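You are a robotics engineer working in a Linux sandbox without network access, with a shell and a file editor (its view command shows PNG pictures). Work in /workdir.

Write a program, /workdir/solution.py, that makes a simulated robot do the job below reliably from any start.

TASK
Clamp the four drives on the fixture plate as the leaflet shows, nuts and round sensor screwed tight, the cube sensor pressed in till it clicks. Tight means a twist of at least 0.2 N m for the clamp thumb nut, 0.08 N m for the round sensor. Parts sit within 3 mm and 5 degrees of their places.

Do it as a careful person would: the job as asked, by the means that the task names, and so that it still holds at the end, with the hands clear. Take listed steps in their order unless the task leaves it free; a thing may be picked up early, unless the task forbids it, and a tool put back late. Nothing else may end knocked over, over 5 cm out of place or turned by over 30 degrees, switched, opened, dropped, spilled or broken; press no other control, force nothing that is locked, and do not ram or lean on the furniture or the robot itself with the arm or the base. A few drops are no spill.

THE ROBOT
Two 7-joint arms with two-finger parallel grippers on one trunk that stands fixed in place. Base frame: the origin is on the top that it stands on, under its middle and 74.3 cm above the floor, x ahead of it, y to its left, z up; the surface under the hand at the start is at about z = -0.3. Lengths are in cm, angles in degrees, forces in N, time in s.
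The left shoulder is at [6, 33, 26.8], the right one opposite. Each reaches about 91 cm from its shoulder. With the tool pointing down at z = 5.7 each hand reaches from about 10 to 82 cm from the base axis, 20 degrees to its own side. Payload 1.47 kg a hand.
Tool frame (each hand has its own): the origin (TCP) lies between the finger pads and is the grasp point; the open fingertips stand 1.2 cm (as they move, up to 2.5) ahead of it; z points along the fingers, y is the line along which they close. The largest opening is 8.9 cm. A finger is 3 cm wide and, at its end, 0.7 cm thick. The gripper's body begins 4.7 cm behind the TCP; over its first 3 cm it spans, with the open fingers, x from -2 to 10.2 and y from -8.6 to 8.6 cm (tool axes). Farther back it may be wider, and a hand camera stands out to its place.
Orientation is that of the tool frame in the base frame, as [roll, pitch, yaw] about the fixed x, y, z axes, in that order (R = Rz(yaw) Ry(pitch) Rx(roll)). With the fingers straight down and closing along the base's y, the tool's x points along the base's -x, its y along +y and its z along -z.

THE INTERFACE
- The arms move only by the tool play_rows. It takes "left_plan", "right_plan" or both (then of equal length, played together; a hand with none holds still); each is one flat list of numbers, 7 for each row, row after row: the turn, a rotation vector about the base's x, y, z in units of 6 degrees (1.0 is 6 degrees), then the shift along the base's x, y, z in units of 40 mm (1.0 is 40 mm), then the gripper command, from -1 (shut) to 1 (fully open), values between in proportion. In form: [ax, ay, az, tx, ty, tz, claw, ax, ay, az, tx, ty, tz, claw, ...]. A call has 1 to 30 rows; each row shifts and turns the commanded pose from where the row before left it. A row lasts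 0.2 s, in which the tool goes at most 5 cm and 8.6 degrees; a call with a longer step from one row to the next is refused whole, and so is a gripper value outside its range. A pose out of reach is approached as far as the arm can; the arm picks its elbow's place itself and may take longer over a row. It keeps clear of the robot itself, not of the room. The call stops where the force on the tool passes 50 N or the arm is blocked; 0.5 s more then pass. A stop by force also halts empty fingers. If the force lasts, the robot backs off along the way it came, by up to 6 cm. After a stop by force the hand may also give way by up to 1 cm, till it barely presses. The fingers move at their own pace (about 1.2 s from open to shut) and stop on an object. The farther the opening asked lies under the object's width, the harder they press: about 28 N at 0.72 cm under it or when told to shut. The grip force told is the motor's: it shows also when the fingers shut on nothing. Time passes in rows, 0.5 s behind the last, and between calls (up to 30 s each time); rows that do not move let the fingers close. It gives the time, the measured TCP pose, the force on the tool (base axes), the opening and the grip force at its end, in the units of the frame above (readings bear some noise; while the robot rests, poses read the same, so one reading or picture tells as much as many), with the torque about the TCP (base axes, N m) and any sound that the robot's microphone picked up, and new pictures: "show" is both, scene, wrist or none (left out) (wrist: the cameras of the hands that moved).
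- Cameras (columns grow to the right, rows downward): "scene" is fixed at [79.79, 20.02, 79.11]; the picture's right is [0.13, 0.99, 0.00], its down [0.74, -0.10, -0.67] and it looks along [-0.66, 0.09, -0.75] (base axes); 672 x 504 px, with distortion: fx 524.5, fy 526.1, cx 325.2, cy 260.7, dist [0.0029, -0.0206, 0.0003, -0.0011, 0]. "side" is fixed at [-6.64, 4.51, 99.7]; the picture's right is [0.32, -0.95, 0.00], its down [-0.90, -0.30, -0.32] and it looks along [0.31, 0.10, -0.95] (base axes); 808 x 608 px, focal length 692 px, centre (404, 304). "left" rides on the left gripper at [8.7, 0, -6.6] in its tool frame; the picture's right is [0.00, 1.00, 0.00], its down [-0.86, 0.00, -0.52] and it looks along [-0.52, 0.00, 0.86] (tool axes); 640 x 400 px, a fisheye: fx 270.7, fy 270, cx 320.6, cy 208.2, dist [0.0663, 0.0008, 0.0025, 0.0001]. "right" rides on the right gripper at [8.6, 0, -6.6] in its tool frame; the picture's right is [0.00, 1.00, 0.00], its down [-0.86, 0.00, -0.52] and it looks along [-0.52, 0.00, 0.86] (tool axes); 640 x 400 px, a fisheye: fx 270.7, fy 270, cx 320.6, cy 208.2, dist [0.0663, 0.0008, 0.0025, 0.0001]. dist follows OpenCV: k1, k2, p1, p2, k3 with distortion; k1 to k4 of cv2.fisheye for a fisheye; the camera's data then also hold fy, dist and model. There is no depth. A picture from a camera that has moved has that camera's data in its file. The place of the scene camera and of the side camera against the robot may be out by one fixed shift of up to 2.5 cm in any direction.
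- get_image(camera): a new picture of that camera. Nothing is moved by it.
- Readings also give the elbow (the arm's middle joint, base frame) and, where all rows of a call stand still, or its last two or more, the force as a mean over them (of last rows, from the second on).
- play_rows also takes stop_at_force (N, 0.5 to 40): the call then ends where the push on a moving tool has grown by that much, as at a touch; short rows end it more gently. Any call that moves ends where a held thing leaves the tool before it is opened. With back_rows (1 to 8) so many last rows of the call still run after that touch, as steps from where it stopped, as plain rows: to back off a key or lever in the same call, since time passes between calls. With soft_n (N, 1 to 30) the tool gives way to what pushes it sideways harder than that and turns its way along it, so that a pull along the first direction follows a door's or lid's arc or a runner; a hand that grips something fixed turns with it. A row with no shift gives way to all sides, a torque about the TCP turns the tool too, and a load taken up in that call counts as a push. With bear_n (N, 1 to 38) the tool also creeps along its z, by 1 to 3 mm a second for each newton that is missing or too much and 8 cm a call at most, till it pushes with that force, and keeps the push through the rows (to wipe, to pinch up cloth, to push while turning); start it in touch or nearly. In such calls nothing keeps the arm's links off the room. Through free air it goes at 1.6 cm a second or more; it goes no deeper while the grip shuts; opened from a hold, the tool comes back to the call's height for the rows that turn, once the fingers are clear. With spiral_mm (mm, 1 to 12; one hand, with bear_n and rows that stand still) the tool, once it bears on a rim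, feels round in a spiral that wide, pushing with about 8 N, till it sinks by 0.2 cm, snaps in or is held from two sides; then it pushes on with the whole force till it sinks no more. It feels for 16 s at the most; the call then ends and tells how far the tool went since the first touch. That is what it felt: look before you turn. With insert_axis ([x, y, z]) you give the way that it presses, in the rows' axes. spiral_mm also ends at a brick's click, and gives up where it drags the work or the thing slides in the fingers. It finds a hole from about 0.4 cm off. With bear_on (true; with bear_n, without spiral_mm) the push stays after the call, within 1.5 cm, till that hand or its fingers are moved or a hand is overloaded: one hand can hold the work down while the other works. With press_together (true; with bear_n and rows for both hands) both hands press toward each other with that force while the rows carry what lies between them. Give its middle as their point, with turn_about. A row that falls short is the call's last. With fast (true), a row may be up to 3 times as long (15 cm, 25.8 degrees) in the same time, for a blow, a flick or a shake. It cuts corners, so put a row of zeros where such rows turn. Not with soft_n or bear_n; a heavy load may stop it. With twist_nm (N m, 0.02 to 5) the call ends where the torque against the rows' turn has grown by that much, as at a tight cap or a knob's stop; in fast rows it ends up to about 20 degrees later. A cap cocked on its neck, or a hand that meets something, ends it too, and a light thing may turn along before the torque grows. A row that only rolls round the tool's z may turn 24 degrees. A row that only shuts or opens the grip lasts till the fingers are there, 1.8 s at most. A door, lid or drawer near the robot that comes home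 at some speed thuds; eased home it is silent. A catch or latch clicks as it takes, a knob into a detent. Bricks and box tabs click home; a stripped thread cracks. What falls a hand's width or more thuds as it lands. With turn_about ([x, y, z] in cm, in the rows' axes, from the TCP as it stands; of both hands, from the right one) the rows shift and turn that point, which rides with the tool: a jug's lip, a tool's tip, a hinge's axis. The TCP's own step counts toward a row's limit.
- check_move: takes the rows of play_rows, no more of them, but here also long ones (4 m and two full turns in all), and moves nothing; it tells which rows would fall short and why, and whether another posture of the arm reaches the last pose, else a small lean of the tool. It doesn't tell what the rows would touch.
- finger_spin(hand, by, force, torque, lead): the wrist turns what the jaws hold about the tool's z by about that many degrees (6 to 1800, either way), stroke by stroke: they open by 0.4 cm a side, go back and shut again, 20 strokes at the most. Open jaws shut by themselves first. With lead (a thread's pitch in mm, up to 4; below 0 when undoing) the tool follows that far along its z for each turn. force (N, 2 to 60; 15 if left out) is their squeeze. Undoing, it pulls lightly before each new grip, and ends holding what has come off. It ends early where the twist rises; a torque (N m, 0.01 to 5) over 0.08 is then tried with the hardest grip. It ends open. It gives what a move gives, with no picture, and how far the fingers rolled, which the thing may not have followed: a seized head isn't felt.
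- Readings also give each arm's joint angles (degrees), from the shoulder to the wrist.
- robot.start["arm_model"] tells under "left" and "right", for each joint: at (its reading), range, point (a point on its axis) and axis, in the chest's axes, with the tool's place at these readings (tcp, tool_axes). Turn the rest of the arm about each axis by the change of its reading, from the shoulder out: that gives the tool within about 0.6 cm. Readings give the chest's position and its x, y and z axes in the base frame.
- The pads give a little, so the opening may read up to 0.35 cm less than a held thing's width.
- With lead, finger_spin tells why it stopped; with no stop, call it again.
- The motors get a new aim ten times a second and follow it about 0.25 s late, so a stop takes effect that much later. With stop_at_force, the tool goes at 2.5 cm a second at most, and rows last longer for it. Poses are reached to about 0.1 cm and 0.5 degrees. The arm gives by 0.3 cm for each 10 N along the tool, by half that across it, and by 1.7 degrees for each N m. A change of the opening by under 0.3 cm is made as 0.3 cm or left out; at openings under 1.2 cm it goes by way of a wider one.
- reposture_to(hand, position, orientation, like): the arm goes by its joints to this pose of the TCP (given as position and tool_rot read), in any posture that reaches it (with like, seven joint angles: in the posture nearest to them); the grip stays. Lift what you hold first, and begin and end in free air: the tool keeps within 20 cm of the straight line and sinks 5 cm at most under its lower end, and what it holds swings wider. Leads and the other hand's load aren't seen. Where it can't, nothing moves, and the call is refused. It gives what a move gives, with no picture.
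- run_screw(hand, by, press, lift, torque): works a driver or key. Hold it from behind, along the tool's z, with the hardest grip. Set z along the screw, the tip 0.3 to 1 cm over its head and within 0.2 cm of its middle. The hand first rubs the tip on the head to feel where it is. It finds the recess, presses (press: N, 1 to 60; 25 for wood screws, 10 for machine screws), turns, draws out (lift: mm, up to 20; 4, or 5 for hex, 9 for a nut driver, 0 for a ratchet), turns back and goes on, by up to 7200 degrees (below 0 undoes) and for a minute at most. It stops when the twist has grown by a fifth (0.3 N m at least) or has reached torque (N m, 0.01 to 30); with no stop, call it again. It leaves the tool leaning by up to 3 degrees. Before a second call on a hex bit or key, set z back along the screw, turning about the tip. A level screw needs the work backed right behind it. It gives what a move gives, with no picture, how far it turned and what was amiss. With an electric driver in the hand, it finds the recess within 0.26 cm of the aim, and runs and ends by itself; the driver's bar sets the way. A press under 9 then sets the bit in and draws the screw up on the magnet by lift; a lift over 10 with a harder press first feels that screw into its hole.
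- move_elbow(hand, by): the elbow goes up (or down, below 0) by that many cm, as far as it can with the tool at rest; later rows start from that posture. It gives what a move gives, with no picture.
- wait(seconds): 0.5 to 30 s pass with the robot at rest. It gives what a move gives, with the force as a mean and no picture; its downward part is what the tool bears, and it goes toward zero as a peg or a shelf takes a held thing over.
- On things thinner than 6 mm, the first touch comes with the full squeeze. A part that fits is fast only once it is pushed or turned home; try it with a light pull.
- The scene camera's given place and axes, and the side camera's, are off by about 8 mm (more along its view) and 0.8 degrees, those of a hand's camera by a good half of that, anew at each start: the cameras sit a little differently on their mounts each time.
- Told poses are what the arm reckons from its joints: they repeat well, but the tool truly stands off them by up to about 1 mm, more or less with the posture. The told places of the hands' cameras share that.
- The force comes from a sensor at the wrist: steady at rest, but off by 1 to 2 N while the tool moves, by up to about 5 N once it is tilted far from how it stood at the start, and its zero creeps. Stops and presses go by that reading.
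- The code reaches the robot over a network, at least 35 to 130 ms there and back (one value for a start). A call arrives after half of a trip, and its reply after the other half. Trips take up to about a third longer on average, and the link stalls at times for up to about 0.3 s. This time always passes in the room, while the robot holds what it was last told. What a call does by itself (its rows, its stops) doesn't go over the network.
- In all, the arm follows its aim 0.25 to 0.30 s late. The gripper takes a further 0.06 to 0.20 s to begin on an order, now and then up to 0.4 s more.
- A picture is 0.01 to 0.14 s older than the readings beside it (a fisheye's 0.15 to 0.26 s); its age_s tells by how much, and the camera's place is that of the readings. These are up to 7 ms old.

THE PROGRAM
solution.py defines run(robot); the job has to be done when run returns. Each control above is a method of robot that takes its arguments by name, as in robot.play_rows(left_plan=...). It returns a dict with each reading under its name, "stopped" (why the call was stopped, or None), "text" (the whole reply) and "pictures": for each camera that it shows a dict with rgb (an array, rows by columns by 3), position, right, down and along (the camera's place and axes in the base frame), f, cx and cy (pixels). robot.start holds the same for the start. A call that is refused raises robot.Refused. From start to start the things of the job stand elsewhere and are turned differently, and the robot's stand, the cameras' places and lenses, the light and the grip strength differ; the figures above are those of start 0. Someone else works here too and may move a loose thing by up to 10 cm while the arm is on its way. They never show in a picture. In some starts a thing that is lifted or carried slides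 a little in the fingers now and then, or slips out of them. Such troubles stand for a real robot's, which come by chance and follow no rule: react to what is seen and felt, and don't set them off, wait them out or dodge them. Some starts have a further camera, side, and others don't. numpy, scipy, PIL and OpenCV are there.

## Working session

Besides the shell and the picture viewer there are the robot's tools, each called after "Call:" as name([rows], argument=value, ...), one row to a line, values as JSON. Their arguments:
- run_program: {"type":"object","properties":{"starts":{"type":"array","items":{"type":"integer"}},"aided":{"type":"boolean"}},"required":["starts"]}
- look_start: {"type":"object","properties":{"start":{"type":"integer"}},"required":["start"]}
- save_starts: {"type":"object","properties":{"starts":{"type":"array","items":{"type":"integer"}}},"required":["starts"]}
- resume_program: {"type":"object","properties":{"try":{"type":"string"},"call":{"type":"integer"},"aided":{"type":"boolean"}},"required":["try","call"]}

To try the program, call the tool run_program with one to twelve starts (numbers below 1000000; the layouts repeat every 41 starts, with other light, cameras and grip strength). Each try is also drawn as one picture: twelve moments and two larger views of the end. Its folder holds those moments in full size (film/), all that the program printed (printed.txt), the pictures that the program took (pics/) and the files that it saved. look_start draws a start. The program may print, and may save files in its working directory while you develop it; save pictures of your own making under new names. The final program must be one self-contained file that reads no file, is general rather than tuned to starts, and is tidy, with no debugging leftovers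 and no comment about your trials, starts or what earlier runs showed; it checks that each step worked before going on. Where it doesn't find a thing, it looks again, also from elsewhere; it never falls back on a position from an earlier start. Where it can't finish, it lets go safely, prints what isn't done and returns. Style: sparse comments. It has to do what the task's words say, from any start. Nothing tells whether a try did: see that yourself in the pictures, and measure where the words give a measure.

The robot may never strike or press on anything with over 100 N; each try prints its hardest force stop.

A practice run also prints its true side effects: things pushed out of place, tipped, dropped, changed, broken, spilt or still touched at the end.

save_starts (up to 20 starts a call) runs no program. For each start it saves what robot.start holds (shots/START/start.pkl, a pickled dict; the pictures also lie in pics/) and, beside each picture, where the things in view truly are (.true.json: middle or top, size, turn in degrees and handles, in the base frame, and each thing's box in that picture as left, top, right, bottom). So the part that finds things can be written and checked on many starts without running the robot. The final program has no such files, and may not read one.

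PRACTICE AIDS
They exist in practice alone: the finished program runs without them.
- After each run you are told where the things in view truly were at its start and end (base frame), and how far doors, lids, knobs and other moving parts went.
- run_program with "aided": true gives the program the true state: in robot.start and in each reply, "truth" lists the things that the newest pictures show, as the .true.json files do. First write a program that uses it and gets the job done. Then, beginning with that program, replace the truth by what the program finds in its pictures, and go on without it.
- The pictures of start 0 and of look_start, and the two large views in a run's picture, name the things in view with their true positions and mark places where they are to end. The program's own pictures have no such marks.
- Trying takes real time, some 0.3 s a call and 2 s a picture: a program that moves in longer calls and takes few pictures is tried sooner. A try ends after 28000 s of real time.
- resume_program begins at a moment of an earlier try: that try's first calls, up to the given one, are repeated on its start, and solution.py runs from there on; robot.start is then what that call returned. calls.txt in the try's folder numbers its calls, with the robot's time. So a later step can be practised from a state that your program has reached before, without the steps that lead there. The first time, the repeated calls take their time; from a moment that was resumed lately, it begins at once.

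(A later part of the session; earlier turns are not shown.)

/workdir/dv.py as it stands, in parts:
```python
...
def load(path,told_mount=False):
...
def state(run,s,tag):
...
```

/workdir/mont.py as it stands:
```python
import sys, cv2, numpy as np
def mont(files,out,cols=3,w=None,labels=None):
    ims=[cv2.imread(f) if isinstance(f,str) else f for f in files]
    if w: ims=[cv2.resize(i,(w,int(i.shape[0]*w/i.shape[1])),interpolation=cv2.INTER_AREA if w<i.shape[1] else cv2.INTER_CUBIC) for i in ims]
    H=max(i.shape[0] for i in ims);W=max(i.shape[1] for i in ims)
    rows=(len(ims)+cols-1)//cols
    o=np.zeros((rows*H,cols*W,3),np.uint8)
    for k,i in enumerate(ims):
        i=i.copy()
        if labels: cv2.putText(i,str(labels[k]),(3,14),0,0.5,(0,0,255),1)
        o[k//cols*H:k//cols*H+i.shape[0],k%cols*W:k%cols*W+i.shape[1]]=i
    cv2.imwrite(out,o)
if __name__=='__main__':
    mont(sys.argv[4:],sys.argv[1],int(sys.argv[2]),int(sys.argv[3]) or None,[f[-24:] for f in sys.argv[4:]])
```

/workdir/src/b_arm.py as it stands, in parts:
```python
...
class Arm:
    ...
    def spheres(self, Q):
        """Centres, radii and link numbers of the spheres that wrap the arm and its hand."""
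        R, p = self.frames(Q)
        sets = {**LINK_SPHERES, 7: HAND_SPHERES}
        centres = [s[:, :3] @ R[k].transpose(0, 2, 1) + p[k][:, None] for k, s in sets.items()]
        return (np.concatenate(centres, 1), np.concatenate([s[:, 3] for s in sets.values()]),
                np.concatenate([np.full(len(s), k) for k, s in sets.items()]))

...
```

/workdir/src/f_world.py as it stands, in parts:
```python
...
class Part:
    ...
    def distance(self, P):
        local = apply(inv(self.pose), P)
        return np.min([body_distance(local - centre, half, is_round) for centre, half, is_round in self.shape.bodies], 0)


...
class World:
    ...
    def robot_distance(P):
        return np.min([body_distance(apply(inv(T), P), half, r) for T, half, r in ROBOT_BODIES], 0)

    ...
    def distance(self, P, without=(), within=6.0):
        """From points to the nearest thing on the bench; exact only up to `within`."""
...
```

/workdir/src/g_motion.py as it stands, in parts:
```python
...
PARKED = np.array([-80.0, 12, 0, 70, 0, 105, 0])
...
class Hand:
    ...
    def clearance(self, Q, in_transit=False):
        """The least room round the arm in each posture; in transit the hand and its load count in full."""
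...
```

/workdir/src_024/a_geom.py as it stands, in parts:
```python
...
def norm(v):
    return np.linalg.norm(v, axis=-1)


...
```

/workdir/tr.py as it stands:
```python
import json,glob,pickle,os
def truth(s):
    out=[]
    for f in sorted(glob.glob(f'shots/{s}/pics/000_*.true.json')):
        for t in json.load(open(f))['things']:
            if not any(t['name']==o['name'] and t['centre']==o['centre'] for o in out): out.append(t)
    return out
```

```bash
cd /workdir && export OMP_NUM_THREADS=1 && cat > t50.py <<'E'
from dv import *
def why(h,q):
    W=h.world;C,r,l=h.arm.spheres(q);C=C[0];o=(l>=2)&(l<7)
    def b(A,B):
        a,c=np.isin(l,A),np.isin(l,B);return (norm(C[a,None]-C[c])-r[a,None]-r[c]).min()
    F,fr,_=h.other.arm.spheres(PARKED)
    return 'world %.1f robot %.1f(%d) other %.1f w %.1f h01 %.1f h23 %.1f'%((W.distance(C)-r)[o].min(),(W.robot_distance(C)-r)[o].min(),l[o][(W.robot_distance(C)-r)[o].argmin()],(norm(C[l>1,None]-F[0])-r[l>1,None]-fr).min()-3.5,b((4,5),(0,1))-.6,b((7,),(0,1))+.5,b((7,),(2,3)))
if __name__=='__main__':
  for path in sys.argv[1:]:
    run,s=path.split('_start');J,W,st=state(run[5:],s,'round sensor');D=pickle.load(open(path+'/views.pkl','rb'));W.parts=[]
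    for d in D[11:]:
        h=[x for x in J.hands if x.name==d['hand']][0];q=d['q'][h.name]
        if h.clearance(q)[0]<1.6: print(s,d['tag'],h.name,d['tool'][:3,3].round(),q.round(),why(h,q))
E
python3 t50.py runs/02[45]_start*
```

```text
10 round sensor left [ 17. -12.   3.] [ 72.  40.  -7. 153. -24. -69.  -1.] world 1.5 robot 4.9(5) other 15.1 w 11.0 h01 28.6 h23 11.8
10 round sensor left [ 17. -12.   7.] [ 71.  32.  -7. 156. -26. -64.   0.] world 1.5 robot 5.9(5) other 13.9 w 10.2 h01 28.2 h23 12.8
10 cube sensor left [44.  8.  3.] [ -16.   37.   29.  118.   42.   58. -141.] world 1.5 robot 18.2(2) other 46.0 w 18.0 h01 33.2 h23 22.9
10 cube sensor left [44.  8.  7.] [ -17.   32.   30.  119.   43.   61. -139.] world 1.6 robot 18.7(2) other 45.4 w 17.7 h01 31.6 h23 22.7
13 round sensor left [40. 30.  3.] [106.  64. -67. 137.  17.  52. 109.] world 1.5 robot 1.8(2) other 21.7 w 14.4 h01 26.2 h23 23.2
13 round sensor left [40. 30.  6.] [109.  62. -73. 139.  15.  55. 107.] world 1.6 robot 1.8(2) other 22.5 w 14.1 h01 24.2 h23 23.1
13 round sensor left [19. 23.  9.] [ 123.   63. -117.  167. -122.  -70.   65.] world 26.8 robot 1.6(2) other 29.7 w 4.4 h01 5.7 h23 11.6
13 second thumb nut left [ 3. 11.  6.] [-136.   62. -112.  172.   64.   66.  106.] world 36.2 robot 5.7(5) other 30.1 w 0.9 h01 11.2 h23 22.4
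13 cube sensor right [18. -4.  3.] [  15.   42.   41.  117.   -1.   81. -149.] world 1.5 robot 17.6(5) other 19.6 w 18.4 h01 26.0 h23 20.4
13 cube sensor right [18. -4.  6.] [  13.   38.   44.  117.    1.   85. -149.] world 1.6 robot 17.9(5) other 19.3 w 18.3 h01 25.0 h23 19.6
13 cube sensor right [16. -5.  7.] [ -7. -86.  80. 156.  80.  90. -14.] world 34.8 robot 0.9(4) other 21.7 w 10.2 h01 18.7 h23 19.4
14 round sensor left [22.  4.  3.] [104.  31. -22. 123. -22.  74. 155.] world 1.5 robot 4.4(5) other 7.9 w 17.3 h01 27.1 h23 21.3
14 round sensor left [22.  4.  7.] [104.  26. -22. 124. -23.  79. 154.] world 1.6 robot 5.6(5) other 6.7 w 17.1 h01 26.0 h23 20.5
14 round sensor left [16. 23. 17.] [ 156.   52. -144.  160. -150.  -69.   90.] world 26.7 robot 10.3(5) other 36.8 w 3.4 h01 1.1 h23 11.9
14 round sensor left [16. 23.  7.] [ 149.   40. -128.  170. -135.  -47.   80.] world 26.4 robot 4.3(5) other 38.2 w 1.4 h01 3.8 h23 16.2
14 round sensor left [16. 23. 10.] [ 137.   60. -127.  171. -130.  -66.   76.] world 26.3 robot 4.5(2) other 35.0 w 1.2 h01 2.5 h23 12.5
14 cube sensor right [37.  9.  7.] [101.  38. -30. 144.  36. -43.  17.] world 1.5 robot 1.9(4) other 19.4 w 11.2 h01 29.1 h23 16.9
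14 cube sensor right [39. 11.  4.] [54. 61.  1. 55. -4. 98. -5.] world 1.6 robot 15.3(2) other 13.9 w 24.9 h01 40.2 h23 17.8
15 round sensor left [38. -1.  3.] [ 70.  73. -40.  53.  19. 117. 154.] world 1.5 robot 13.6(2) other 20.1 w 24.9 h01 31.5 h23 11.6
15 round sensor left [38. -1.  6.] [ 70.  70. -40.  54.  18. 120. 154.] world 1.6 robot 13.8(2) other 20.5 w 24.9 h01 30.9 h23 11.0
15 cube sensor left [  7. -10.   7.] [  67.   53.   54.  102.  115.  -77. -109.] world 35.4 robot 0.9(4) other 6.2 w 19.6 h01 25.5 h23 9.9
15 cube sensor left [39. -4.  3.] [123.  57. -58. 121. -14.  39. 116.] world 1.5 robot 0.9(3) other 11.2 w 17.6 h01 37.9 h23 23.6
15 cube sensor left [39. -3.  6.] [125.  53. -62. 122. -15.  41. 114.] world 1.6 robot 1.3(3) other 10.2 w 17.4 h01 36.4 h23 23.6
16 round sensor left [19. -7.  3.] [  28.   36.   28.  116.   24.   64. -142.] world 1.6 robot 18.3(2) other 18.8 w 18.6 h01 31.4 h23 22.5
16 round sensor left [19. -7.  6.] [  26.   31.   29.  116.   25.   68. -140.] world 1.6 robot 18.9(2) other 17.6 w 18.5 h01 30.2 h23 22.2
16 cube sensor right [19. -7.  3.] [ -38.   47.   59.  147.   13.   48. -136.] world 1.5 robot 17.1(2) other 31.9 w 12.2 h01 22.1 h23 23.4
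16 cube sensor right [19. -7.  6.] [ -44.   43.   66.  149.   16.   52. -135.] world 1.5 robot 17.6(2) other 31.1 w 11.9 h01 20.5 h23 23.2
19 round sensor right [48. -7.  3.] [ -36.   43.   53.  130.   61.   26. -141.] world 1.5 robot 17.5(2) other 43.5 w 15.8 h01 36.4 h23 23.6
19 round sensor right [48. -7.  6.] [ -39.   37.   56.  132.   61.   29. -137.] world 1.6 robot 18.2(2) other 42.8 w 15.5 h01 35.2 h23 23.7
19 cube sensor left [42. 17.  3.] [ 66.  52. -36.  95.   2.  90. 147.] world 1.5 robot 16.4(2) other 30.1 w 21.7 h01 31.9 h23 18.7
19 cube sensor left [42. 17.  6.] [ 67.  49. -38.  95.   0.  93. 146.] world 1.6 robot 16.7(2) other 30.9 w 21.7 h01 31.1 h23 18.0
20 round sensor right [17. -6.  3.] [  24.   69.   64.  106.  -44.  117. -150.] world 1.5 robot 6.7(5) other 6.7 w 20.2 h01 23.2 h23 12.1
20 round sensor right [17. -6.  6.] [  23.   66.   66.  106.  -41.  119. -151.] world 1.5 robot 7.0(5) other 4.9 w 20.1 h01 22.2 h23 11.4
20 clamp bar right [11. 17.  4.] [ 39.  25.  41. 134.  38.  12.  88.] world 1.6 robot 9.8(4) other 7.5 w 15.2 h01 36.9 h23 23.2
20 cube sensor left [44. 17.  3.] [ 69.  48. -29. 104. -23.  80. 144.] world 1.5 robot 16.2(2) other 27.4 w 20.4 h01 34.8 h23 21.0
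20 cube sensor left [44. 17.  6.] [ 71.  43. -30. 105. -24.  82. 143.] world 1.5 robot 16.4(2) other 28.2 w 20.3 h01 33.9 h23 20.6
3 round sensor left [16.  3. 16.] [121.  40. -50. 102.   4. 111. 151.] world 33.7 robot 3.1(3) other 1.6 w 20.8 h01 24.2 h23 13.4
3 round sensor left [16.  3.  3.] [116.  54. -41. 102.  12.  98. 152.] world 1.5 robot 0.9(3) other 4.2 w 20.8 h01 27.4 h23 16.5
3 round sensor left [16.  3.  6.] [117.  49. -43. 103.  10. 101. 152.] world 1.5 robot 1.4(3) other 3.0 w 20.6 h01 26.4 h23 15.8
3 cube sensor left [26.  2.  7.] [  17.   42.   33.  101.    4.   93. -151.] world 1.6 robot 17.6(2) other 25.8 w 20.9 h01 25.3 h23 17.8
3 cube sensor left [43. 12.  3.] [  7.  13.  13. 141.  68.  31.  49.] world 1.6 robot 18.7(4) other 47.3 w 13.5 h01 31.0 h23 23.7
4 round sensor left [50. 31.  3.] [ -41.   38.   20.  117.   48.   68. -148.] world 1.5 robot 18.0(2) other 62.7 w 18.4 h01 32.8 h23 22.2
4 round sensor left [50. 31.  7.] [ -42.   34.   21.  118.   49.   71. -146.] world 1.5 robot 18.6(2) other 62.1 w 18.2 h01 31.4 h23 22.0
4 cube sensor left [17.  6.  3.] [116.  41. -41. 117.   8.  86. 154.] world 1.5 robot 3.6(3) other 8.4 w 18.4 h01 24.1 h23 19.0
4 cube sensor left [17.  6.  7.] [120.  30. -45. 123.   5.  83. 156.] world 1.6 robot 7.0(3) other 8.6 w 17.2 h01 21.4 h23 19.4
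6 round sensor right [13. 16. 17.] [ 73.  22.  35. 114. -64.  85. 138.] world 37.9 robot -2.6(4) other 1.3 w 18.8 h01 35.2 h23 20.5
6 round sensor right [13. 16.  3.] [ 77.  39.  29. 113. -74.  81. 151.] world 1.5 robot -1.8(4) other 7.6 w 19.1 h01 38.5 h23 20.3
6 round sensor right [13. 16.  7.] [ 76.  35.  30. 114. -72.  81. 149.] world 1.6 robot -2.2(4) other 6.8 w 18.9 h01 37.7 h23 20.3
6 cube sensor left [41. 45.  4.] [ -57.   38.   27.  109.    8.   81. -153.] world 1.6 robot 18.0(2) other 64.8 w 19.7 h01 26.6 h23 20.1
6 cube sensor left [41. 45.  7.] [ -58.   34.   28.  109.    9.   85. -152.] world 1.6 robot 18.5(2) other 64.1 w 19.7 h01 25.5 h23 19.4
11 round sensor left [35. 20.  3.] [ 71.  47. -35. 109.  -0.  90. 151.] world 1.5 robot 15.9(2) other 29.0 w 19.7 h01 27.8 h23 18.5
11 round sensor left [35. 20.  6.] [ 72.  43. -37. 109.  -2.  93. 151.] world 1.5 robot 16.1(2) other 29.9 w 19.6 h01 26.8 h23 17.7
11 cube sensor left [37. 13.  3.] [  5.  43. -12. 138. -94. -64.  -1.] world 1.5 robot 17.5(2) other 45.4 w 14.3 h01 24.7 h23 12.9
11 cube sensor left [37. 13.  7.] [  9.  32. -15. 140. -99. -58.  10.] world 1.5 robot 18.8(2) other 43.7 w 13.8 h01 24.2 h23 14.0
12 round sensor left [ 17. -16.   4.] [ 28.  31.  40. 125.  30.  33.  66.] world 1.6 robot 16.0(5) other 12.3 w 15.4 h01 35.0 h23 23.7
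12 round sensor right [ 16. -14.   3.] [   0.   61.   75.  135.  -48.  102. -147.] world 1.6 robot 4.1(5) other 14.5 w 15.0 h01 15.4 h23 15.9
12 round sensor right [ 16. -14.   7.] [  -4.   58.   81.  136.  -44.  105. -148.] world 1.6 robot 5.8(5) other 13.8 w 14.8 h01 13.8 h23 15.2
12 first thumb nut right [19. 13. 17.] [ 37.   6.  38. 121.  -4.  54. -10.] world 35.6 robot 13.0(3) other 0.3 w 17.6 h01 34.5 h23 23.1
12 cube sensor right [48. 13.  7.] [ 38.  41.   3. 126. -19. -43.   3.] world 1.5 robot 17.8(2) other 26.3 w 16.7 h01 39.1 h23 16.8
12 cube sensor right [44. 10.  4.] [ 58.  62.  -2.  54. -17.  94. -30.] world 1.6 robot 15.2(2) other 11.8 w 24.9 h01 42.3 h23 19.3
17 round sensor right [44. -8.  3.] [  3.  41.   7. 149. -46. -58. -12.] world 1.5 robot 12.6(4) other 40.0 w 11.9 h01 29.8 h23 14.0
17 round sensor right [44. -8.  6.] [  1.  33.   8. 151. -48. -55.  -7.] world 1.5 robot 12.8(4) other 38.7 w 11.3 h01 28.5 h23 14.7
17 first comb right [ 8. 21. 17.] [   3.   35.   85.  131.  -65.   28. -144.] world 24.4 robot 9.2(4) other 1.6 w 15.8 h01 33.1 h23 23.7
17 cube sensor left [35. 22.  3.] [110.  60. -60. 128.   8.  68. 126.] world 1.5 robot 1.0(2) other 19.4 w 16.3 h01 25.2 h23 22.2
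17 cube sensor left [35. 22.  6.] [113.  57. -65. 130.   6.  71. 125.] world 1.5 robot 1.5(2) other 20.7 w 16.0 h01 24.1 h23 22.0
18 round sensor left [19. 16.  3.] [ -34.   45.   56.  138.   -7.   74. -140.] world 1.5 robot 17.3(2) other 38.2 w 10.4 h01 13.0 h23 21.6
18 round sensor left [19. 16.  7.] [ -38.   41.   62.  139.   -3.   78. -141.] world 1.5 robot 17.8(2) other 36.9 w 9.6 h01 11.2 h23 21.3
18 cube sensor left [43. 16.  4.] [ 72.  43. -30. 108. -20.  76. 144.] world 1.5 robot 16.1(2) other 27.9 w 19.9 h01 34.7 h23 21.4
18 cube sensor left [43. 16.  7.] [ 73.  39. -31. 108. -21.  79. 143.] world 1.6 robot 16.5(2) other 28.3 w 19.8 h01 33.3 h23 21.1
21 round sensor right [ 17. -11.   7.] [  10.   62.   72.  122.  -42.  113. -148.] world 1.6 robot 5.5(5) other 9.7 w 17.4 h01 18.6 h23 13.3
21 round sensor right [ 18. -12.   4.] [ 33.   6.  17. 147.  11.  60.  12.] world 1.6 robot 15.1(3) other 25.7 w 12.2 h01 20.4 h23 22.8
21 second comb left [10. 19. 18.] [140. -64. -47. 157. 149. -70. -45.] world 17.3 robot 11.4(5) other 34.9 w 4.9 h01 0.4 h23 11.7
21 cube sensor left [31. 10.  4.] [101.  30. -33. 131. -30.  64. 149.] world 1.5 robot 10.1(5) other 15.8 w 15.7 h01 27.2 h23 22.5
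21 cube sensor left [31. 10.  7.] [102.  24. -35. 132. -32.  69. 148.] world 1.6 robot 12.1(5) other 15.0 w 15.6 h01 25.4 h23 22.1
22 round sensor left [37. -3.  3.] [ 74.  61. -19.  68. -11. 101. 149.] world 1.5 robot 12.3(2) other 13.5 w 24.3 h01 34.6 h23 16.0
22 round sensor left [37. -3.  6.] [ 74.  58. -20.  69. -12. 104. 148.] world 1.6 robot 12.6(2) other 12.9 w 24.2 h01 33.9 h23 15.5
22 first sleeve left [16. 23. 19.] [135. -36. -54. 150. 153. -78.  18.] world 23.2 robot 12.5(4) other 29.6 w 7.8 h01 1.5 h23 9.9
22 first thumb nut left [16. 24. 16.] [125. -61. -41. 163. 144. -74. -93.] world 22.4 robot 9.4(5) other 37.7 w 2.5 h01 -0.4 h23 10.6
22 first thumb nut left [16. 24. 14.] [125. -60. -43. 166. 141. -70. -92.] world 22.5 robot 7.8(5) other 37.2 w 1.6 h01 -0.0 h23 11.5
22 first thumb nut left [16. 24. 17.] [ 131.  -68.  -41.  165.  141.  -80. -114.] world 21.0 robot 9.4(5) other 38.4 w 2.4 h01 -0.8 h23 9.4
22 cube sensor left [37.  3.  3.] [-52.  73.  67. 134. -22.  35. -93.] world 1.5 robot 13.9(2) other 38.0 w 10.8 h01 28.2 h23 23.7
22 cube sensor left [37.  3.  6.] [-54.  70.  72. 135. -20.  38. -91.] world 1.6 robot 14.2(2) other 37.4 w 10.1 h01 26.4 h23 23.7
23 round sensor right [18.  9.  3.] [ 16.  47.  22. 137. -86. -41.  -4.] world 1.5 robot 12.9(5) other 16.7 w 14.4 h01 29.4 h23 17.2
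23 round sensor right [18.  9.  6.] [ 18.  35.  23. 138. -93. -37.  12.] world 1.5 robot 13.2(5) other 14.2 w 14.2 h01 28.0 h23 17.8
23 cube sensor left [ 18. -10.   3.] [ 71.  43. -12. 154. -28. -74.  -1.] world 1.5 robot 6.1(5) other 18.0 w 10.6 h01 27.0 h23 10.6
23 cube sensor left [ 18. -10.   6.] [ 71.  34. -12. 158. -30. -70.   0.] world 1.5 robot 6.8(5) other 16.8 w 9.8 h01 26.5 h23 11.7
24 round sensor left [41.  0.  6.] [ -40.   94.   79.  154.   24.  -60. -108.] world 1.4 robot 11.5(2) other 34.2 w 4.1 h01 22.4 h23 13.6
24 round sensor left [35.  3.  3.] [  5.  24.  28. 127.  24.  50.  44.] world 1.6 robot 19.6(2) other 37.1 w 16.1 h01 30.9 h23 23.3
24 cube sensor left [42.  3.  3.] [ 73.  57. -26.  80. -12.  92. 144.] world 1.5 robot 13.3(2) other 19.8 w 23.4 h01 35.7 h23 18.6
24 cube sensor left [42.  3.  6.] [ 74.  48. -26.  87. -12.  88. 143.] world 1.6 robot 14.4(2) other 20.4 w 22.7 h01 35.4 h23 19.4
25 round sensor right [47. -9.  3.] [ 71.  62. -31.  79. -15.  92. 139.] world 1.5 robot 11.8(3) other 16.6 w 23.4 h01 33.9 h23 19.1
25 round sensor right [47. -9.  6.] [ 72.  59. -32.  80. -16.  94. 137.] world 1.5 robot 12.0(3) other 16.8 w 23.3 h01 33.2 h23 18.8
25 cube sensor right [47.  6.  3.] [  -0.   48.   32.  103.   44.   50. -130.] world 1.5 robot 16.9(2) other 33.9 w 20.6 h01 43.8 h23 23.3
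25 cube sensor right [47.  6.  6.] [  -2.   44.   33.  104.   44.   52. -128.] world 1.6 robot 17.4(2) other 33.2 w 20.4 h01 43.3 h23 23.2
5 round sensor left [19. -4.  3.] [-34.  78.  69. 139. -34.  42. -87.] world 1.5 robot 13.3(2) other 22.9 w 9.2 h01 24.9 h23 23.6
5 round sensor left [19. -4.  6.] [-36.  76.  74. 140. -31.  44. -85.] world 1.6 robot 13.5(2) other 21.9 w 8.5 h01 23.0 h23 23.5
5 cube sensor right [33. -8.  6.] [   1.   78.   77.   90.  -54.  129. -152.] world 1.6 robot 13.3(2) other 22.1 w 22.3 h01 24.7 h23 8.8
5 cube sensor right [ 46. -13.   3.] [ 23.  16.  -5. 137.  68.  37.  48.] world 1.6 robot 20.4(2) other 43.4 w 14.5 h01 33.7 h23 23.7
8 round sensor right [ 47. -17.   3.] [ 12.  40.   1. 157. -15. -73.  -6.] world 1.5 robot 9.7(4) other 43.7 w 9.9 h01 26.8 h23 10.9
8 round sensor right [ 47. -17.   7.] [ 11.  31.   1. 161. -15. -68.  -5.] world 1.5 robot 9.9(4) other 44.0 w 9.0 h01 26.1 h23 12.1
8 round sensor left [18. 23. 17.] [ 151.   46. -141.  157. -149.  -65.   54.] world 25.8 robot 11.2(5) other 36.9 w 4.8 h01 1.4 h23 12.5
8 first comb right [37.  8.  5.] [ 75.  71. -26.  47.  -4. 113. 145.] world 1.6 robot 8.1(3) other 2.9 w 25.0 h01 34.4 h23 13.6
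8 first comb right [37.  8.  9.] [ 75.  69. -26.  46.  -6. 116. 143.] world 1.6 robot 8.4(3) other 2.6 w 25.0 h01 33.9 h23 13.0
9 round sensor left [46. 32.  3.] [ -38.   40.   22.  109.   23.   78. -149.] world 1.5 robot 17.9(2) other 62.4 w 19.6 h01 29.3 h23 21.0
9 round sensor left [46. 32.  6.] [ -38.   36.   23.  110.   24.   81. -148.] world 1.6 robot 18.3(2) other 61.9 w 19.5 h01 28.3 h23 20.5
9 clamp bar left [43. 24.  3.] [-84.  50.  70. 147. -17.  27. -90.] world 1.6 robot 16.7(2) other 55.3 w 6.7 h01 23.3 h23 23.6
9 cube sensor right [41.  7.  6.] [ 28.  35.  10. 145. -20. -54.  -7.] world 1.5 robot 14.7(4) other 26.0 w 12.7 h01 33.2 h23 14.9
9 cube sensor right [42. 10.  3.] [ 63.  57. -10.  64. -10.  88. -31.] world 1.6 robot 13.9(3) other 10.1 w 24.5 h01 42.2 h23 20.1
```

```bash
cd /workdir && ls && wc -l src/* && cat mk.sh build.py ed.py
```

```text
__pycache__
ba0.py
base0.py
build.py
cams1.pkl
dev_log.py
dev_truth.py
dv.py
e2.py
ed.py
exp_arm.py
exp_flip.py
exp_nut.py
lb.sh
lc.sh
lg.sh
m2.py
m3.py
meas.py
mk.sh
mont.py
mounts.pkl
mv.py
pics
plot_lay.py
resume.py
runs
sh.py
shots
solution.py
src
src_016
src_022
src_024
start0
t1.py
t10.py
t11.py
t12.py
t13.py
t14.py
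t15.py
t16.py
t17.py
t18.py
t19.py
t2.py
t20.py
t21.py
t22.py
t23.py
t24.py
t25.py
t26.py
t27.py
t28.py
t29.py
t3.py
t30.py
t31.py
t32.py
t33.py
t34.py
t35.py
t36.py
t37.py
t37b.py
t38.py
t39.py
t4.py
t40.py
t41.py
t42.py
t43.py
t44.py
t45.py
t46.py
t47.py
t48.py
t49.py
t5.py
t50.py
t6.py
t7.py
t8.py
t9.py
tr.py
v
x1.py
x2.py
x3.py
x4.py
x5.py
x6.py
    99 src/a_geom.py
   110 src/b_arm.py
   246 src/c_shapes.py
   317 src/d_vision.py
   136 src/f_world.py
   254 src/g_motion.py
   214 src/h_finding.py
   223 src/k_grasps.py
   208 src/m_looking.py
   307 src/n_job.py
  2114 total
#!/bin/bash
# dev build
head -2 dev_truth.py > /tmp/dev_kinds.py
python3 build.py src/[a-z]_*.py /tmp/dev_kinds.py dev_log.py "$@" && python3 -m py_compile solution.py
import sys,glob
files=sys.argv[1:] or sorted(glob.glob('src/[a-z]_*.py'))
out=''
for f in files:
    t=''.join(l for l in open(f) if '#dev' not in l or (sys.argv[1:] and 'import' not in l))
    out+=t.strip('\n')+'\n\n\n'
open('solution.py','w').write(out.rstrip('\n')+'\n')
def sub(p,a,b):
    import glob
    p=glob.glob(f'src/{p}_*.py')[0] if len(p)==1 else p
    s=open(p).read();assert s.count(a)==1,(p,a,s.count(a));open(p,'w').write(s.replace(a,b))
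def cut(p,a,z,b):
    import glob
    p=glob.glob(f'src/{p}_*.py')[0] if len(p)==1 else p
    s=open(p).read();assert s.count(a)==1,(p,a,s.count(a));i=s.index(a);j=s.index(z,i) if z else len(s);open(p,'w').write(s[:i]+b+s[j:])
```

```bash
cd /workdir && grep -n "def clearance" -A60 src/*.py | cut -d- -f3- | head -120; cat t49.py; cat t37.py
```

```text
src/g_motion.py:111:    def clearance(self, Q, in_transit=False):
        """The least room round the arm in each posture; in transit the hand and its load count in full."""
        C, r, link = self.arm.spheres(Q)
        if in_transit:
            extra = beads((0, -self.opening / 2, 0), (0, self.opening / 2, 0), 2.5, 2)
            if self.load is not None:
                shape = self.load.shape
                P = apply(self.held, shell(shape.centre - shape.half, shape.centre + shape.half, 3.0))
                extra = np.r_[extra, np.c_[P, np.full(len(P), 0.5)]]
            R, p = self.arm.frames(Q)
            C = np.concatenate([C, extra[:, :3] @ R[7].transpose(0, 2, 1) + p[7][:, None]], 1)
            r, link = np.r_[r, extra[:, 3]], np.r_[link, np.full(len(extra), 8)]

        def between(links, centres, radii):
            mine = np.isin(link, links)
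            return (norm(C[:, mine, None] - centres[:, None]) - r[mine, None] - radii).min((1, 2))

        def own(links):
            return C[:, np.isin(link, links)], r[np.isin(link, links)]

        out = (link >= 2) & ((link < 7) | in_transit)
        P = C[:, out]
        floor = self.world.level + TRANSIT_FLOOR * in_transit
        room = np.min([self.world.distance(P), P[..., 2] - floor, self.world.robot_distance(P),
                       *(norm(P - bump) - 12 for bump in self.world.bumps)], 0)
        if in_transit and self.load:
            # A load stays over the bench.
            room[:, -1] = np.minimum(room[:, -1], on_map(self.world.inland, P[:, -1]))
        far, far_radii, _ = self.other.arm.spheres(self.other.joints if in_transit else PARKED)
        return np.min([(room - r[out]).min(1), between(range(2, 9), far, far_radii) - 3.5, between((4, 5), *own((0, 1))) - 0.6,
                       between((7, 8), *own((0, 1))) + 0.5, between((7, 8), *own((2, 3)))], 0)

    def strain(self, Q):
        """How poor each posture is; infinite where it cannot be used."""
        room, slack = self.clearance(Q), self.arm.slack(Q)
        cost = (2 * np.maximum(0, 4.5 - room) ** 2 + (np.maximum(0, 1 - slack / 25) ** 2).sum(1) * 8
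                + (Q[:, 2] / 70) ** 2 + (Q[:, 4] / 90) ** 2 + 10 * np.maximum(0, 1 - np.abs(Q[:, 5]) / 25) ** 2
                + np.maximum(0, (55 - Q[:, 3]) / 8) ** 2 + 8 * (np.abs(Q[:, 4]) > 100))
        return np.where((room > 1.2) & (slack.min(1) > 3), cost, np.inf)

    def postures(self, poses, start=None):
        """Postures at the first pose from which straight moves lead through the others, and their strain."""
        first = self.arm.solve(poses[0]) if start is None else np.array([start])
        if start is None and len(first):
            strain = self.strain(first)
            first = first[np.argsort(strain)[:min(30, np.isfinite(strain).sum())]]
        if not len(first):
            return first, np.zeros(0)
        Q, passed, reached = first, [first], np.ones(len(first), bool)
        for A, B in zip(poses, poses[1:]):
            distance, angle = gap(A, B)
            count = int(max(distance / 5, angle / 15)) + 1
            for i in range(count):
                Q, ok = self.arm.follow(Q, blend(A, B, (i + 1) / count))
                reached &= ok
                passed.append(Q)
        strain = np.where(reached, self.strain(np.concatenate(passed)).reshape(len(passed), -1).max(0), np.inf)
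        strain += 5 * sum(norm((T - poses[0])[:2, 3]) < 1.5 and gap(T, poses[0])[1] < 14 for T in self.shunned)
        return first[np.isfinite(strain)], strain[np.isfinite(strain)]

    def route(self, goal):
from dv import *
for run,s,tag in (('024',19,'first thumb nut'),('024',19,'second thumb nut'),('025',22,'first thumb nut'),('025',22,'second thumb nut'),('025',5,'second thumb nut'),('025',5,'first thumb nut'),('025',5,'cube sensor'),('024',6,'cube sensor'),('024',16,'first thumb nut'),('024',16,'second thumb nut')):
    J,W,st=state(run,s,tag);p=st.part;S=[st.base.pose@a for a in st.seats];sw=seat_sweep(J.hands,p,S);b=plan(J.hands,p,S,sw)
    print(s,tag,p.centre.round(1),S[0][:3,3].round(1),b and (b[0].name,b[2][:3,3].round(1)),end=' ')
    if b:
        h,g,_=b;T=p.pose@g.tool;Q,c=h.postures([raised(T,W,p,inv(g.tool)),T]);print(len(Q),c.min().round(1),Q[c.argmin()].round(),h.clearance(Q[[c.argmin()]],True).round(1),end='')
    print()
# kinematic dry run: tour + all moves with routes
from dv import *
N=dict(legs=0,deg=0)
def setq(h,q):
    T=h.arm.forward(q);R=h.readings
    R[h.name+'_joint angles']=q;R[h.name+'_position']=T[:3,3];R[h.name+'_tool_rot']=Rotation.from_matrix(T[:3,:3]).as_euler('xyz',degrees=True)
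def call(self,c,**a):
    if c=='reposture_to': N['legs']+=1;N['deg']+=np.abs(self.joints-a['like']).max();setq(self,np.array(a['like']))
    return dict(text='',stopped=None)
Hand.call=call;Scout.open_look=staticmethod(lambda h:1)
out=[];_i=Trouble.__init__
Trouble.__init__=lambda self,*a:out.append('!!'+a[0][4:30])
for s in map(int,sys.argv[1:]):
    rb=Rb();rb.start=pickle.load(open(f'shots/{s}/start.pkl','rb'));J=Job(rb);out.clear();N.update(legs=0,deg=0);t0=time.time()
    out.append('tour %d/%d'%(len(J.scout.tour()),N['legs']))
    W=true_world(tr.truth(s));H=J.hands;J.scout.world=W
    for h in H: h.world=W;h.readings[h.name+'_gripper_width']=3
    P={p.name:p for p in W.parts};n={}
    for st in leaflet_steps(P['plate1']):
        k=st.part.kind;n[k]=n.get(k,0)+1;name=k+str(n[k])
        if name not in P: continue
        for h in H: h.shunned=[]
        p=P[name];p.lay(p.pose);base=P['plate1'].pose@(shift(z=9.1) if k=='cube' else np.eye(4));S=[base@a for a in st.seats];o=name[:2]+':'
        for i in range(5):
            sw=seat_sweep(H,p,S);b=sw is not None and plan(H,p,S,sw)
            if not b: o+='NONE';p.lay(S[0]);break
            h,g,goal=b;o+=h.name[0];H.sort(key=lambda x:x is not h);here=p.pose
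            try:
                T=p.pose@g.tool;h.travel([raised(T,W,p,inv(g.tool)),T]);h.load,h.held,h.load_width,p.pose=p,inv(g.tool),0,None
                T=goal@g.tool;h.travel([raised(T,W,p,inv(g.tool)),T]+swings(T,1.3*sw*any(goal is T for T in S))[::6])
            except NoWay: goal=here
            h.load=None;p.lay(goal)
            if any(goal is T for T in S): break
        if len(o)>4+(k in('round','cube')): out.append(o)
    for h in H:
        with contextlib.suppress(NoWay): h.park()
    print(s,' '.join(out),'legs %d deg %d'%(N['legs'],N['deg']),round(time.time()-t0),flush=True)
```

```bash
cd /workdir && cat src/a_*.py src/b_*.py src/f_*.py
```

```text
"""Builds the drive fixture: round sensor, combs, drives, sleeves, bar, nuts, cube sensor.

Lengths are in cm. A pose is a 4 x 4 matrix in the base frame unless it says otherwise.
"""
import contextlib
import copy
import functools
import itertools

import cv2
import numpy as np
from scipy import ndimage
from scipy.spatial.transform import Rotation

X, Y, Z = np.eye(3)
SIDES = (Z, X, -X, Y, -Y, -Z)
HANDS = ("left", "right")


# ---------------------------------------------------------------- geometry

def unit(v):
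    v = np.asarray(v, float)
    return v / (np.linalg.norm(v, axis=-1, keepdims=True) + 1e-12)


def norm(v):
    return np.linalg.norm(v, axis=-1)


def pose(p=(0, 0, 0), R=np.eye(3)):
    T = np.eye(4)
    T[:3, :3], T[:3, 3] = R, p
    return T


def shift(x=0.0, y=0.0, z=0.0):
    return pose((x, y, z))


def turn(axis, degrees):
    return pose(R=Rotation.from_rotvec(unit(axis) * np.radians(degrees)).as_matrix())


def flat(x, y, z, yaw):
    return shift(x, y, z) @ turn(Z, yaw)


def inv(T):
    return pose(-T[:3, :3].T @ T[:3, 3], T[:3, :3].T)


def apply(T, P):
    return np.asarray(P, float) @ T[:3, :3].T + T[:3, 3]


def about(point, T):
    return pose(point) @ T @ pose(-np.asarray(point))


def twist(x):
    return pose(x[:3], Rotation.from_rotvec(x[3:6]).as_matrix())


def untwist(T):
    return np.r_[T[:3, 3], Rotation.from_matrix(T[:3, :3]).as_rotvec()]


def yaw_of(T):
    return np.degrees(np.arctan2(T[1, 0], T[0, 0]))


def tilt_of(T):
    return np.degrees(np.arccos(np.clip(T[2, 2], -1, 1)))


def wrap(degrees, period=360.0):
    return (degrees + period / 2) % period - period / 2


def gap(A, B):
    """Distance and angle between two poses."""
    x = untwist(inv(A) @ B)
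    return norm(x[:3]), np.degrees(norm(x[3:]))


def blend(A, B, share):
    return A @ twist(untwist(inv(A) @ B) * share)


def side_up(T):
    return max(SIDES, key=lambda side: side @ T[2, :3])


def is_level(T):
    return np.abs(T[2, :3]).max() > 1 - 1e-7


DOWN = turn(Y, 180)
from a_geom import *  #dev


# ---------------------------------------------------------------- arm model

def spin(axis, angles):
    """Rotation matrices about a coordinate axis (1 is y, 2 is z)."""
    c, s = np.cos(angles), np.sin(angles)
    R = np.zeros(np.shape(angles) + (3, 3))
    i, j = (axis + 1) % 3, (axis + 2) % 3
    R[..., axis, axis], R[..., i, i], R[..., j, j], R[..., j, i], R[..., i, j] = 1, c, c, s, -s
    return R


def beads(a, b, radius, count):
    return np.c_[np.linspace(a, b, count), np.full(count, radius)]


# Spheres (x, y, z, radius) that wrap each link, from its joint, with all joints at zero.
LINK_SPHERES = {
    0: beads((0, 2, 0), (0, -3, 0), 5.5, 2),
    1: np.r_[beads((0, -7.3, 0), (0, -7.3, 10.7), 5.4, 3), beads((0, 0, 10.7), (0, 0, 16), 5.1, 2)],
    2: np.r_[beads((0, 0, -8), (2, -2.8, -1), 4.9, 2), beads((5.25, -3, 0), (5.25, 3, 0), 4.8, 2)],
    3: np.r_[beads((0, 6.5, 0), (-6, 5.5, 8), 4.6, 3), beads((-7.75, 0, 9), (-7.75, 0, 15), 4.7, 2)],
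    4: np.r_[beads((0, 0, -15), (0, 5, -6), 4.3, 3), beads((0, 5, 0), (0, 1.5, 0), 4.3, 2)],
    5: np.r_[beads((0, -2, 0), (-7.6, 0, -0.3), 4.5, 3), beads((-7.6, 0, 3), (-7.6, 0, 8), 4.4, 2)],
}
HAND_SPHERES = np.array([[0, 0, -13, 4.8], [0, 2, -8.5, 4.0], [0, -2, -8.5, 4.0], [8.7, 0, -8.2, 2.6],
                         [-4.4, 0, -10.2, 2.7], [0, 6, -5.5, 2.6], [0, -6, -5.5, 2.6], [0, 0, -0.5, 3.3]])
# Folded further, the forearm comes too near the shoulder.
MOST_ELBOW = 175.0


class Arm:
    """Forward and inverse kinematics of one arm, from the model that the robot tells."""

    def __init__(self, model, chest):
        P, A = np.array(model["point"], float), unit(model["axis"])
        tool = pose(model["tcp"], np.array(model["tool_axes"]).T)
        for i, angle in enumerate(model["at"]):
            back = about(P[i], turn(A[i], -angle))
            P[i + 1:], A[i + 1:], tool = apply(back, P[i + 1:]), A[i + 1:] @ back[:3, :3].T, back @ tool
        self.axis = np.abs(A).argmax(1)
        self.sign = np.sign(A[np.arange(7), self.axis])
        self.shoulder = P[0] + chest
        self.offsets = np.diff(np.r_[P, [tool[:3, 3]]], axis=0) * [1, 0, 1]
        self.tool = np.round(tool[:3, :3])
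        self.low, self.high = np.array(model["range"], float).T
        self.high[3] = min(self.high[3], MOST_ELBOW)

    def frames(self, Q):
        Q = np.radians(np.atleast_2d(Q)) * self.sign
        R, p = np.eye(3), np.tile(self.shoulder, (len(Q), 1))
        turns, points = [], [p]
        for i in range(7):
            R = R @ spin(self.axis[i], Q[:, i])
            p = p + R @ self.offsets[i]
            turns.append(R)
            points.append(p)
        return turns + [R @ self.tool], points

    def forward(self, q):
        R, p = self.frames(q)
        return pose(p[7][0], R[7][0])

    def spheres(self, Q):
        """Centres, radii and link numbers of the spheres that wrap the arm and its hand."""
        R, p = self.frames(Q)
        sets = {**LINK_SPHERES, 7: HAND_SPHERES}
        centres = [s[:, :3] @ R[k].transpose(0, 2, 1) + p[k][:, None] for k, s in sets.items()]
        return (np.concatenate(centres, 1), np.concatenate([s[:, 3] for s in sets.values()]),
                np.concatenate([np.full(len(s), k) for k, s in sets.items()]))

    def slack(self, Q):
        return np.minimum(Q - self.low, self.high - Q)

    def solve(self, T, step=6.0):
        """All postures that reach a pose, sampled along the last joint."""
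        q7 = np.tile(np.radians(np.arange(self.low[6] + 1, self.high[6], step)), 4)
        side, flip = (np.repeat(v, len(q7) // 4) for v in ([1, 1, -1, -1], [1, -1, 1, -1]))
        R7 = T[:3, :3] @ self.tool.T
        R6 = R7 @ spin(2, -q7)
        reach = T[:3, 3] - R7 @ self.offsets[6] - R6 @ self.offsets[5] - self.shoulder
        upper, fore = self.offsets[1] + self.offsets[2], self.offsets[3]
        with np.errstate(invalid="ignore"):
            bend = np.arccos(((reach ** 2).sum(1) - upper @ upper - fore @ fore) / (2 * norm(upper) * norm(fore)))
            q4 = bend + np.arctan2(upper[0], upper[2]) - np.arctan2(fore[0], fore[2])
            a = upper @ spin(1, q4) + fore
            b = np.einsum("nji,nj->ni", R6, reach)
            q6 = side * np.arccos(a[:, 2] / np.hypot(b[:, 0], b[:, 2])) - np.arctan2(b[:, 0], b[:, 2])
            b = np.einsum("nij,nj->ni", spin(1, q6), b)
            q5 = np.arctan2(a[:, 1], a[:, 0]) - np.arctan2(b[:, 1], b[:, 0])
            R3 = R6 @ spin(1, -q6) @ spin(2, -q5) @ spin(1, -q4)
            q2 = flip * np.arccos(R3[:, 2, 2])
        q1 = np.arctan2(flip * R3[:, 1, 2], flip * R3[:, 0, 2])
        q3 = np.arctan2(flip * R3[:, 2, 1], -flip * R3[:, 2, 0])
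        Q = np.degrees(np.c_[q1, q2, q3, q4, q5, q6, q7]) * self.sign
        Q = wrap(Q[np.isfinite(Q).all(1)])
        return Q[self.slack(Q).min(1) > 0]

    def follow(self, Q, T, rounds=3):
        """The nearest postures that reach a pose close by."""
        Q = np.array(np.atleast_2d(Q), float)
        for _ in range(rounds):
            R, p = self.frames(Q)
            axes = np.stack([R[i][:, :, self.axis[i]] * self.sign[i] for i in range(7)], 1)
            J = np.concatenate([np.cross(axes, p[7][:, None] - np.stack(p[:7], 1)) / 30, axes], 2)
            miss = np.c_[(T[:3, 3] - p[7]) / 30, Rotation.from_matrix(T[:3, :3] @ R[7].transpose(0, 2, 1)).as_rotvec()]
            Q += np.degrees(J @ np.linalg.solve(J.transpose(0, 2, 1) @ J + 1e-4 * np.eye(6), miss[..., None]))[..., 0]
        return Q, norm(miss) < 0.01
from d_vision import *  #dev


# ---------------------------------------------------------------- what stands where

class Part:
    def __init__(self, kind, name):
        self.kind, self.name, self.shape = kind, name, SHAPES[kind]
        self.pose = self.last_seen = None

    def lay(self, T):
        """Notes the pose; a round part that lies has its y up, and a sleeve that stands has its z up."""
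        up = T[2, :3]
        if self.shape.is_round and abs(up[2]) < 0.7:
            T = T @ turn(Z, -np.degrees(np.arctan2(up[0], up[1])))
        elif self.kind == "sleeve" and up[2] < 0:
            T = T @ about(self.shape.centre, DOWN)
        self.pose = T
        self.last_seen = self.centre

    @contextlib.contextmanager
    def imagined(self, T):
        here, self.pose = self.pose, T
        yield
        self.pose = here

    @property
    def centre(self):
        return apply(self.pose, self.shape.centre)

    def distance(self, P):
        local = apply(inv(self.pose), P)
        return np.min([body_distance(local - centre, half, is_round) for centre, half, is_round in self.shape.bodies], 0)


def body_distance(P, half, is_round):
    excess = np.abs(P) - half
    if is_round:
        excess = np.stack([np.hypot(P[..., 0], P[..., 1]) - half[0], excess[..., 2]], -1)
    return norm(np.maximum(excess, 0)) + np.minimum(excess.max(-1), 0)


# The bench is mapped on a grid; rows run along x and columns along y.
CELL = 0.4
GRID_LOW = np.array([-6.0, -36.0])
GRID = np.stack(np.meshgrid(np.arange(-6, 66, CELL), np.arange(-36, 96, CELL), indexing="ij"), -1)
FLOORS = {"board": BOARD_TOP, "rack": RACK_FLOOR, "plate": PLATE_TOP}
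ANY_FLOOR = (0.0, BOARD_TOP, PLATE_TOP, BOSS_TOP)
HOLDER_FLOORS = {"sleeve": BOARD_TOP, **dict.fromkeys(DRIVES, RACK_FLOOR)}
CLUTTER_HEIGHT, LEAFLET_DEPTH, LEAFLET_LEAN, LEAFLET_NEAREST = 4.0, 12.0, np.radians(30), 40.0
# How far from the line between the shoulders the arms may swing.
ROAM = 68.0
# The robot's mast and the feet of its arms: pose, half size, round.
ROBOT_BODIES = [(shift(0, 0, 4), (5.6, 5.6, 4.5), True), (shift(-1.8, 0, 9.8), (9.4, 2.8, 1.5), False),
                (shift(0, 0, 11) @ turn(Y, -15.3) @ shift(z=40), (2.4, 2.4, 40), True),
                (shift(-15, 0, 85), (12, 16, 14), False)]
for _y in (-33, 33):
    ROBOT_BODIES += [(shift(6, _y, 11), (5.2, 5.2, 11), True), (shift(5, _y, 0), (8.5, 6.5, 1.2), False)]


class World:
    """The known parts, the leaflets, and a map of whatever else stands on the bench."""

    def __init__(self):
        self.parts, self.bumps = [], []
        self.level = -0.5
        self.leaflets = (LEAFLET_NEAREST - GRID[..., 0]) * np.cos(LEAFLET_LEAN)
        self.bench = self.inland = self.clutter = self.bare = None

    def placed(self, without=()):
        return [p for p in self.parts if p.pose is not None and p not in without]

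    def around(self, part):
        return [(p, p.pose) for p in self.placed([part])]

    @staticmethod
    def robot_distance(P):
        return np.min([body_distance(apply(inv(T), P), half, r) for T, half, r in ROBOT_BODIES], 0)

    @staticmethod
    def berth_distance(P):
        """To the space round the feet of its arms that the robot keeps the hands out of."""
        return np.hypot(P[..., 0] - 6, np.abs(P[..., 1]) - 33) - np.interp(P[..., 2], (6, 11), (7.6, 6.6))

    def wall_distance(self, P):
        """To the leaning leaflets, to whatever rises behind them, and to the bounds of the arms' space."""
        feet = P - np.minimum((P[..., 2:] - self.level) * np.tan(LEAFLET_LEAN), LEAFLET_DEPTH) * X
        return np.minimum(on_map(self.leaflets, feet), ROAM - np.hypot(P[..., 0] - 6, np.maximum(np.abs(P[..., 1]) - 33, 0)))

    def part_distance(self, P, without=(), within=6.0):
        d = np.full(P.shape[:-1], within)
        for part in self.placed(without):
            close = norm(P - part.centre) < norm(part.shape.half) + within
            if close.any():
                d[close] = np.minimum(d[close], part.distance(P[close]))
        return d

    def distance(self, P, without=(), within=6.0):
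        """From points to the nearest thing on the bench; exact only up to `within`."""
        height, d = P[..., 2] - self.level, self.wall_distance(P)
        if self.clutter is None:
            return np.minimum(d, height - STUD_TOP - 1)
        low = height < STUD_TOP + 2 + within
        clutter = np.maximum(on_map(self.clutter, P[low]), height[low] - CLUTTER_HEIGHT)
        d[low] = np.min([d[low], clutter, self.part_distance(P[low], without, within)], 0)
        return d

    def supports(self, part, T):
        """Whether a part in this pose rests on the bench or on another part, and does not run through one."""
        P = apply(T, part.shape.skin)
        holders = ("plate", "rack", "comb", "board") if part.kind in HOLDER_FLOORS else ("plate",)
        if (self.part_distance(P, [p for p in self.parts if p is part or p.kind in holders]) < -0.15).mean() > 0.12:
            return False
        low = P[P[:, 2] < P[:, 2].mean()]
        height = low[:, 2].min() - self.floor(part, T)
        return part.kind == "plate" or abs(height) < 0.4 or height > 0 and self.part_distance(low, [part]).min() < 0.3

    def floor(self, part, T):
        """The height of the bench, or of the flat thing on it, under the middle of a part in this pose."""
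        below = apply(T, part.shape.centre) * [1, 1, 0] + (self.level + 0.3) * Z
        return self.level + max((FLOORS.get(p.kind, 0) for p in self.placed([part]) if p.distance(below) < 0), default=0)

    def settled(self, part, T):
        """The pose made level and put on its floor, where it nearly is so already."""
        shape, up, centre = part.shape, side_up(T), apply(T, part.shape.centre)
        level = about(centre, pose(R=Rotation.align_vectors([Z], [T[:3, :3] @ up])[0].as_matrix())) @ T
        corners = apply(level, shape.corners)
        if norm(corners - apply(T, shape.corners)).max() > 0.2 or shape.is_round and not up[2]:
            return T
        floor = self.floor(part, T)
        drop = floor - corners[:, 2].min()
        return shift(z=drop) @ level if abs(drop) < (0.28 if floor > self.level else 0.4) else level


def on_map(values, P):
    return ndimage.map_coordinates(values, np.moveaxis((P[..., :2] - GRID_LOW) / CELL, -1, 0), order=1, mode="nearest")
```

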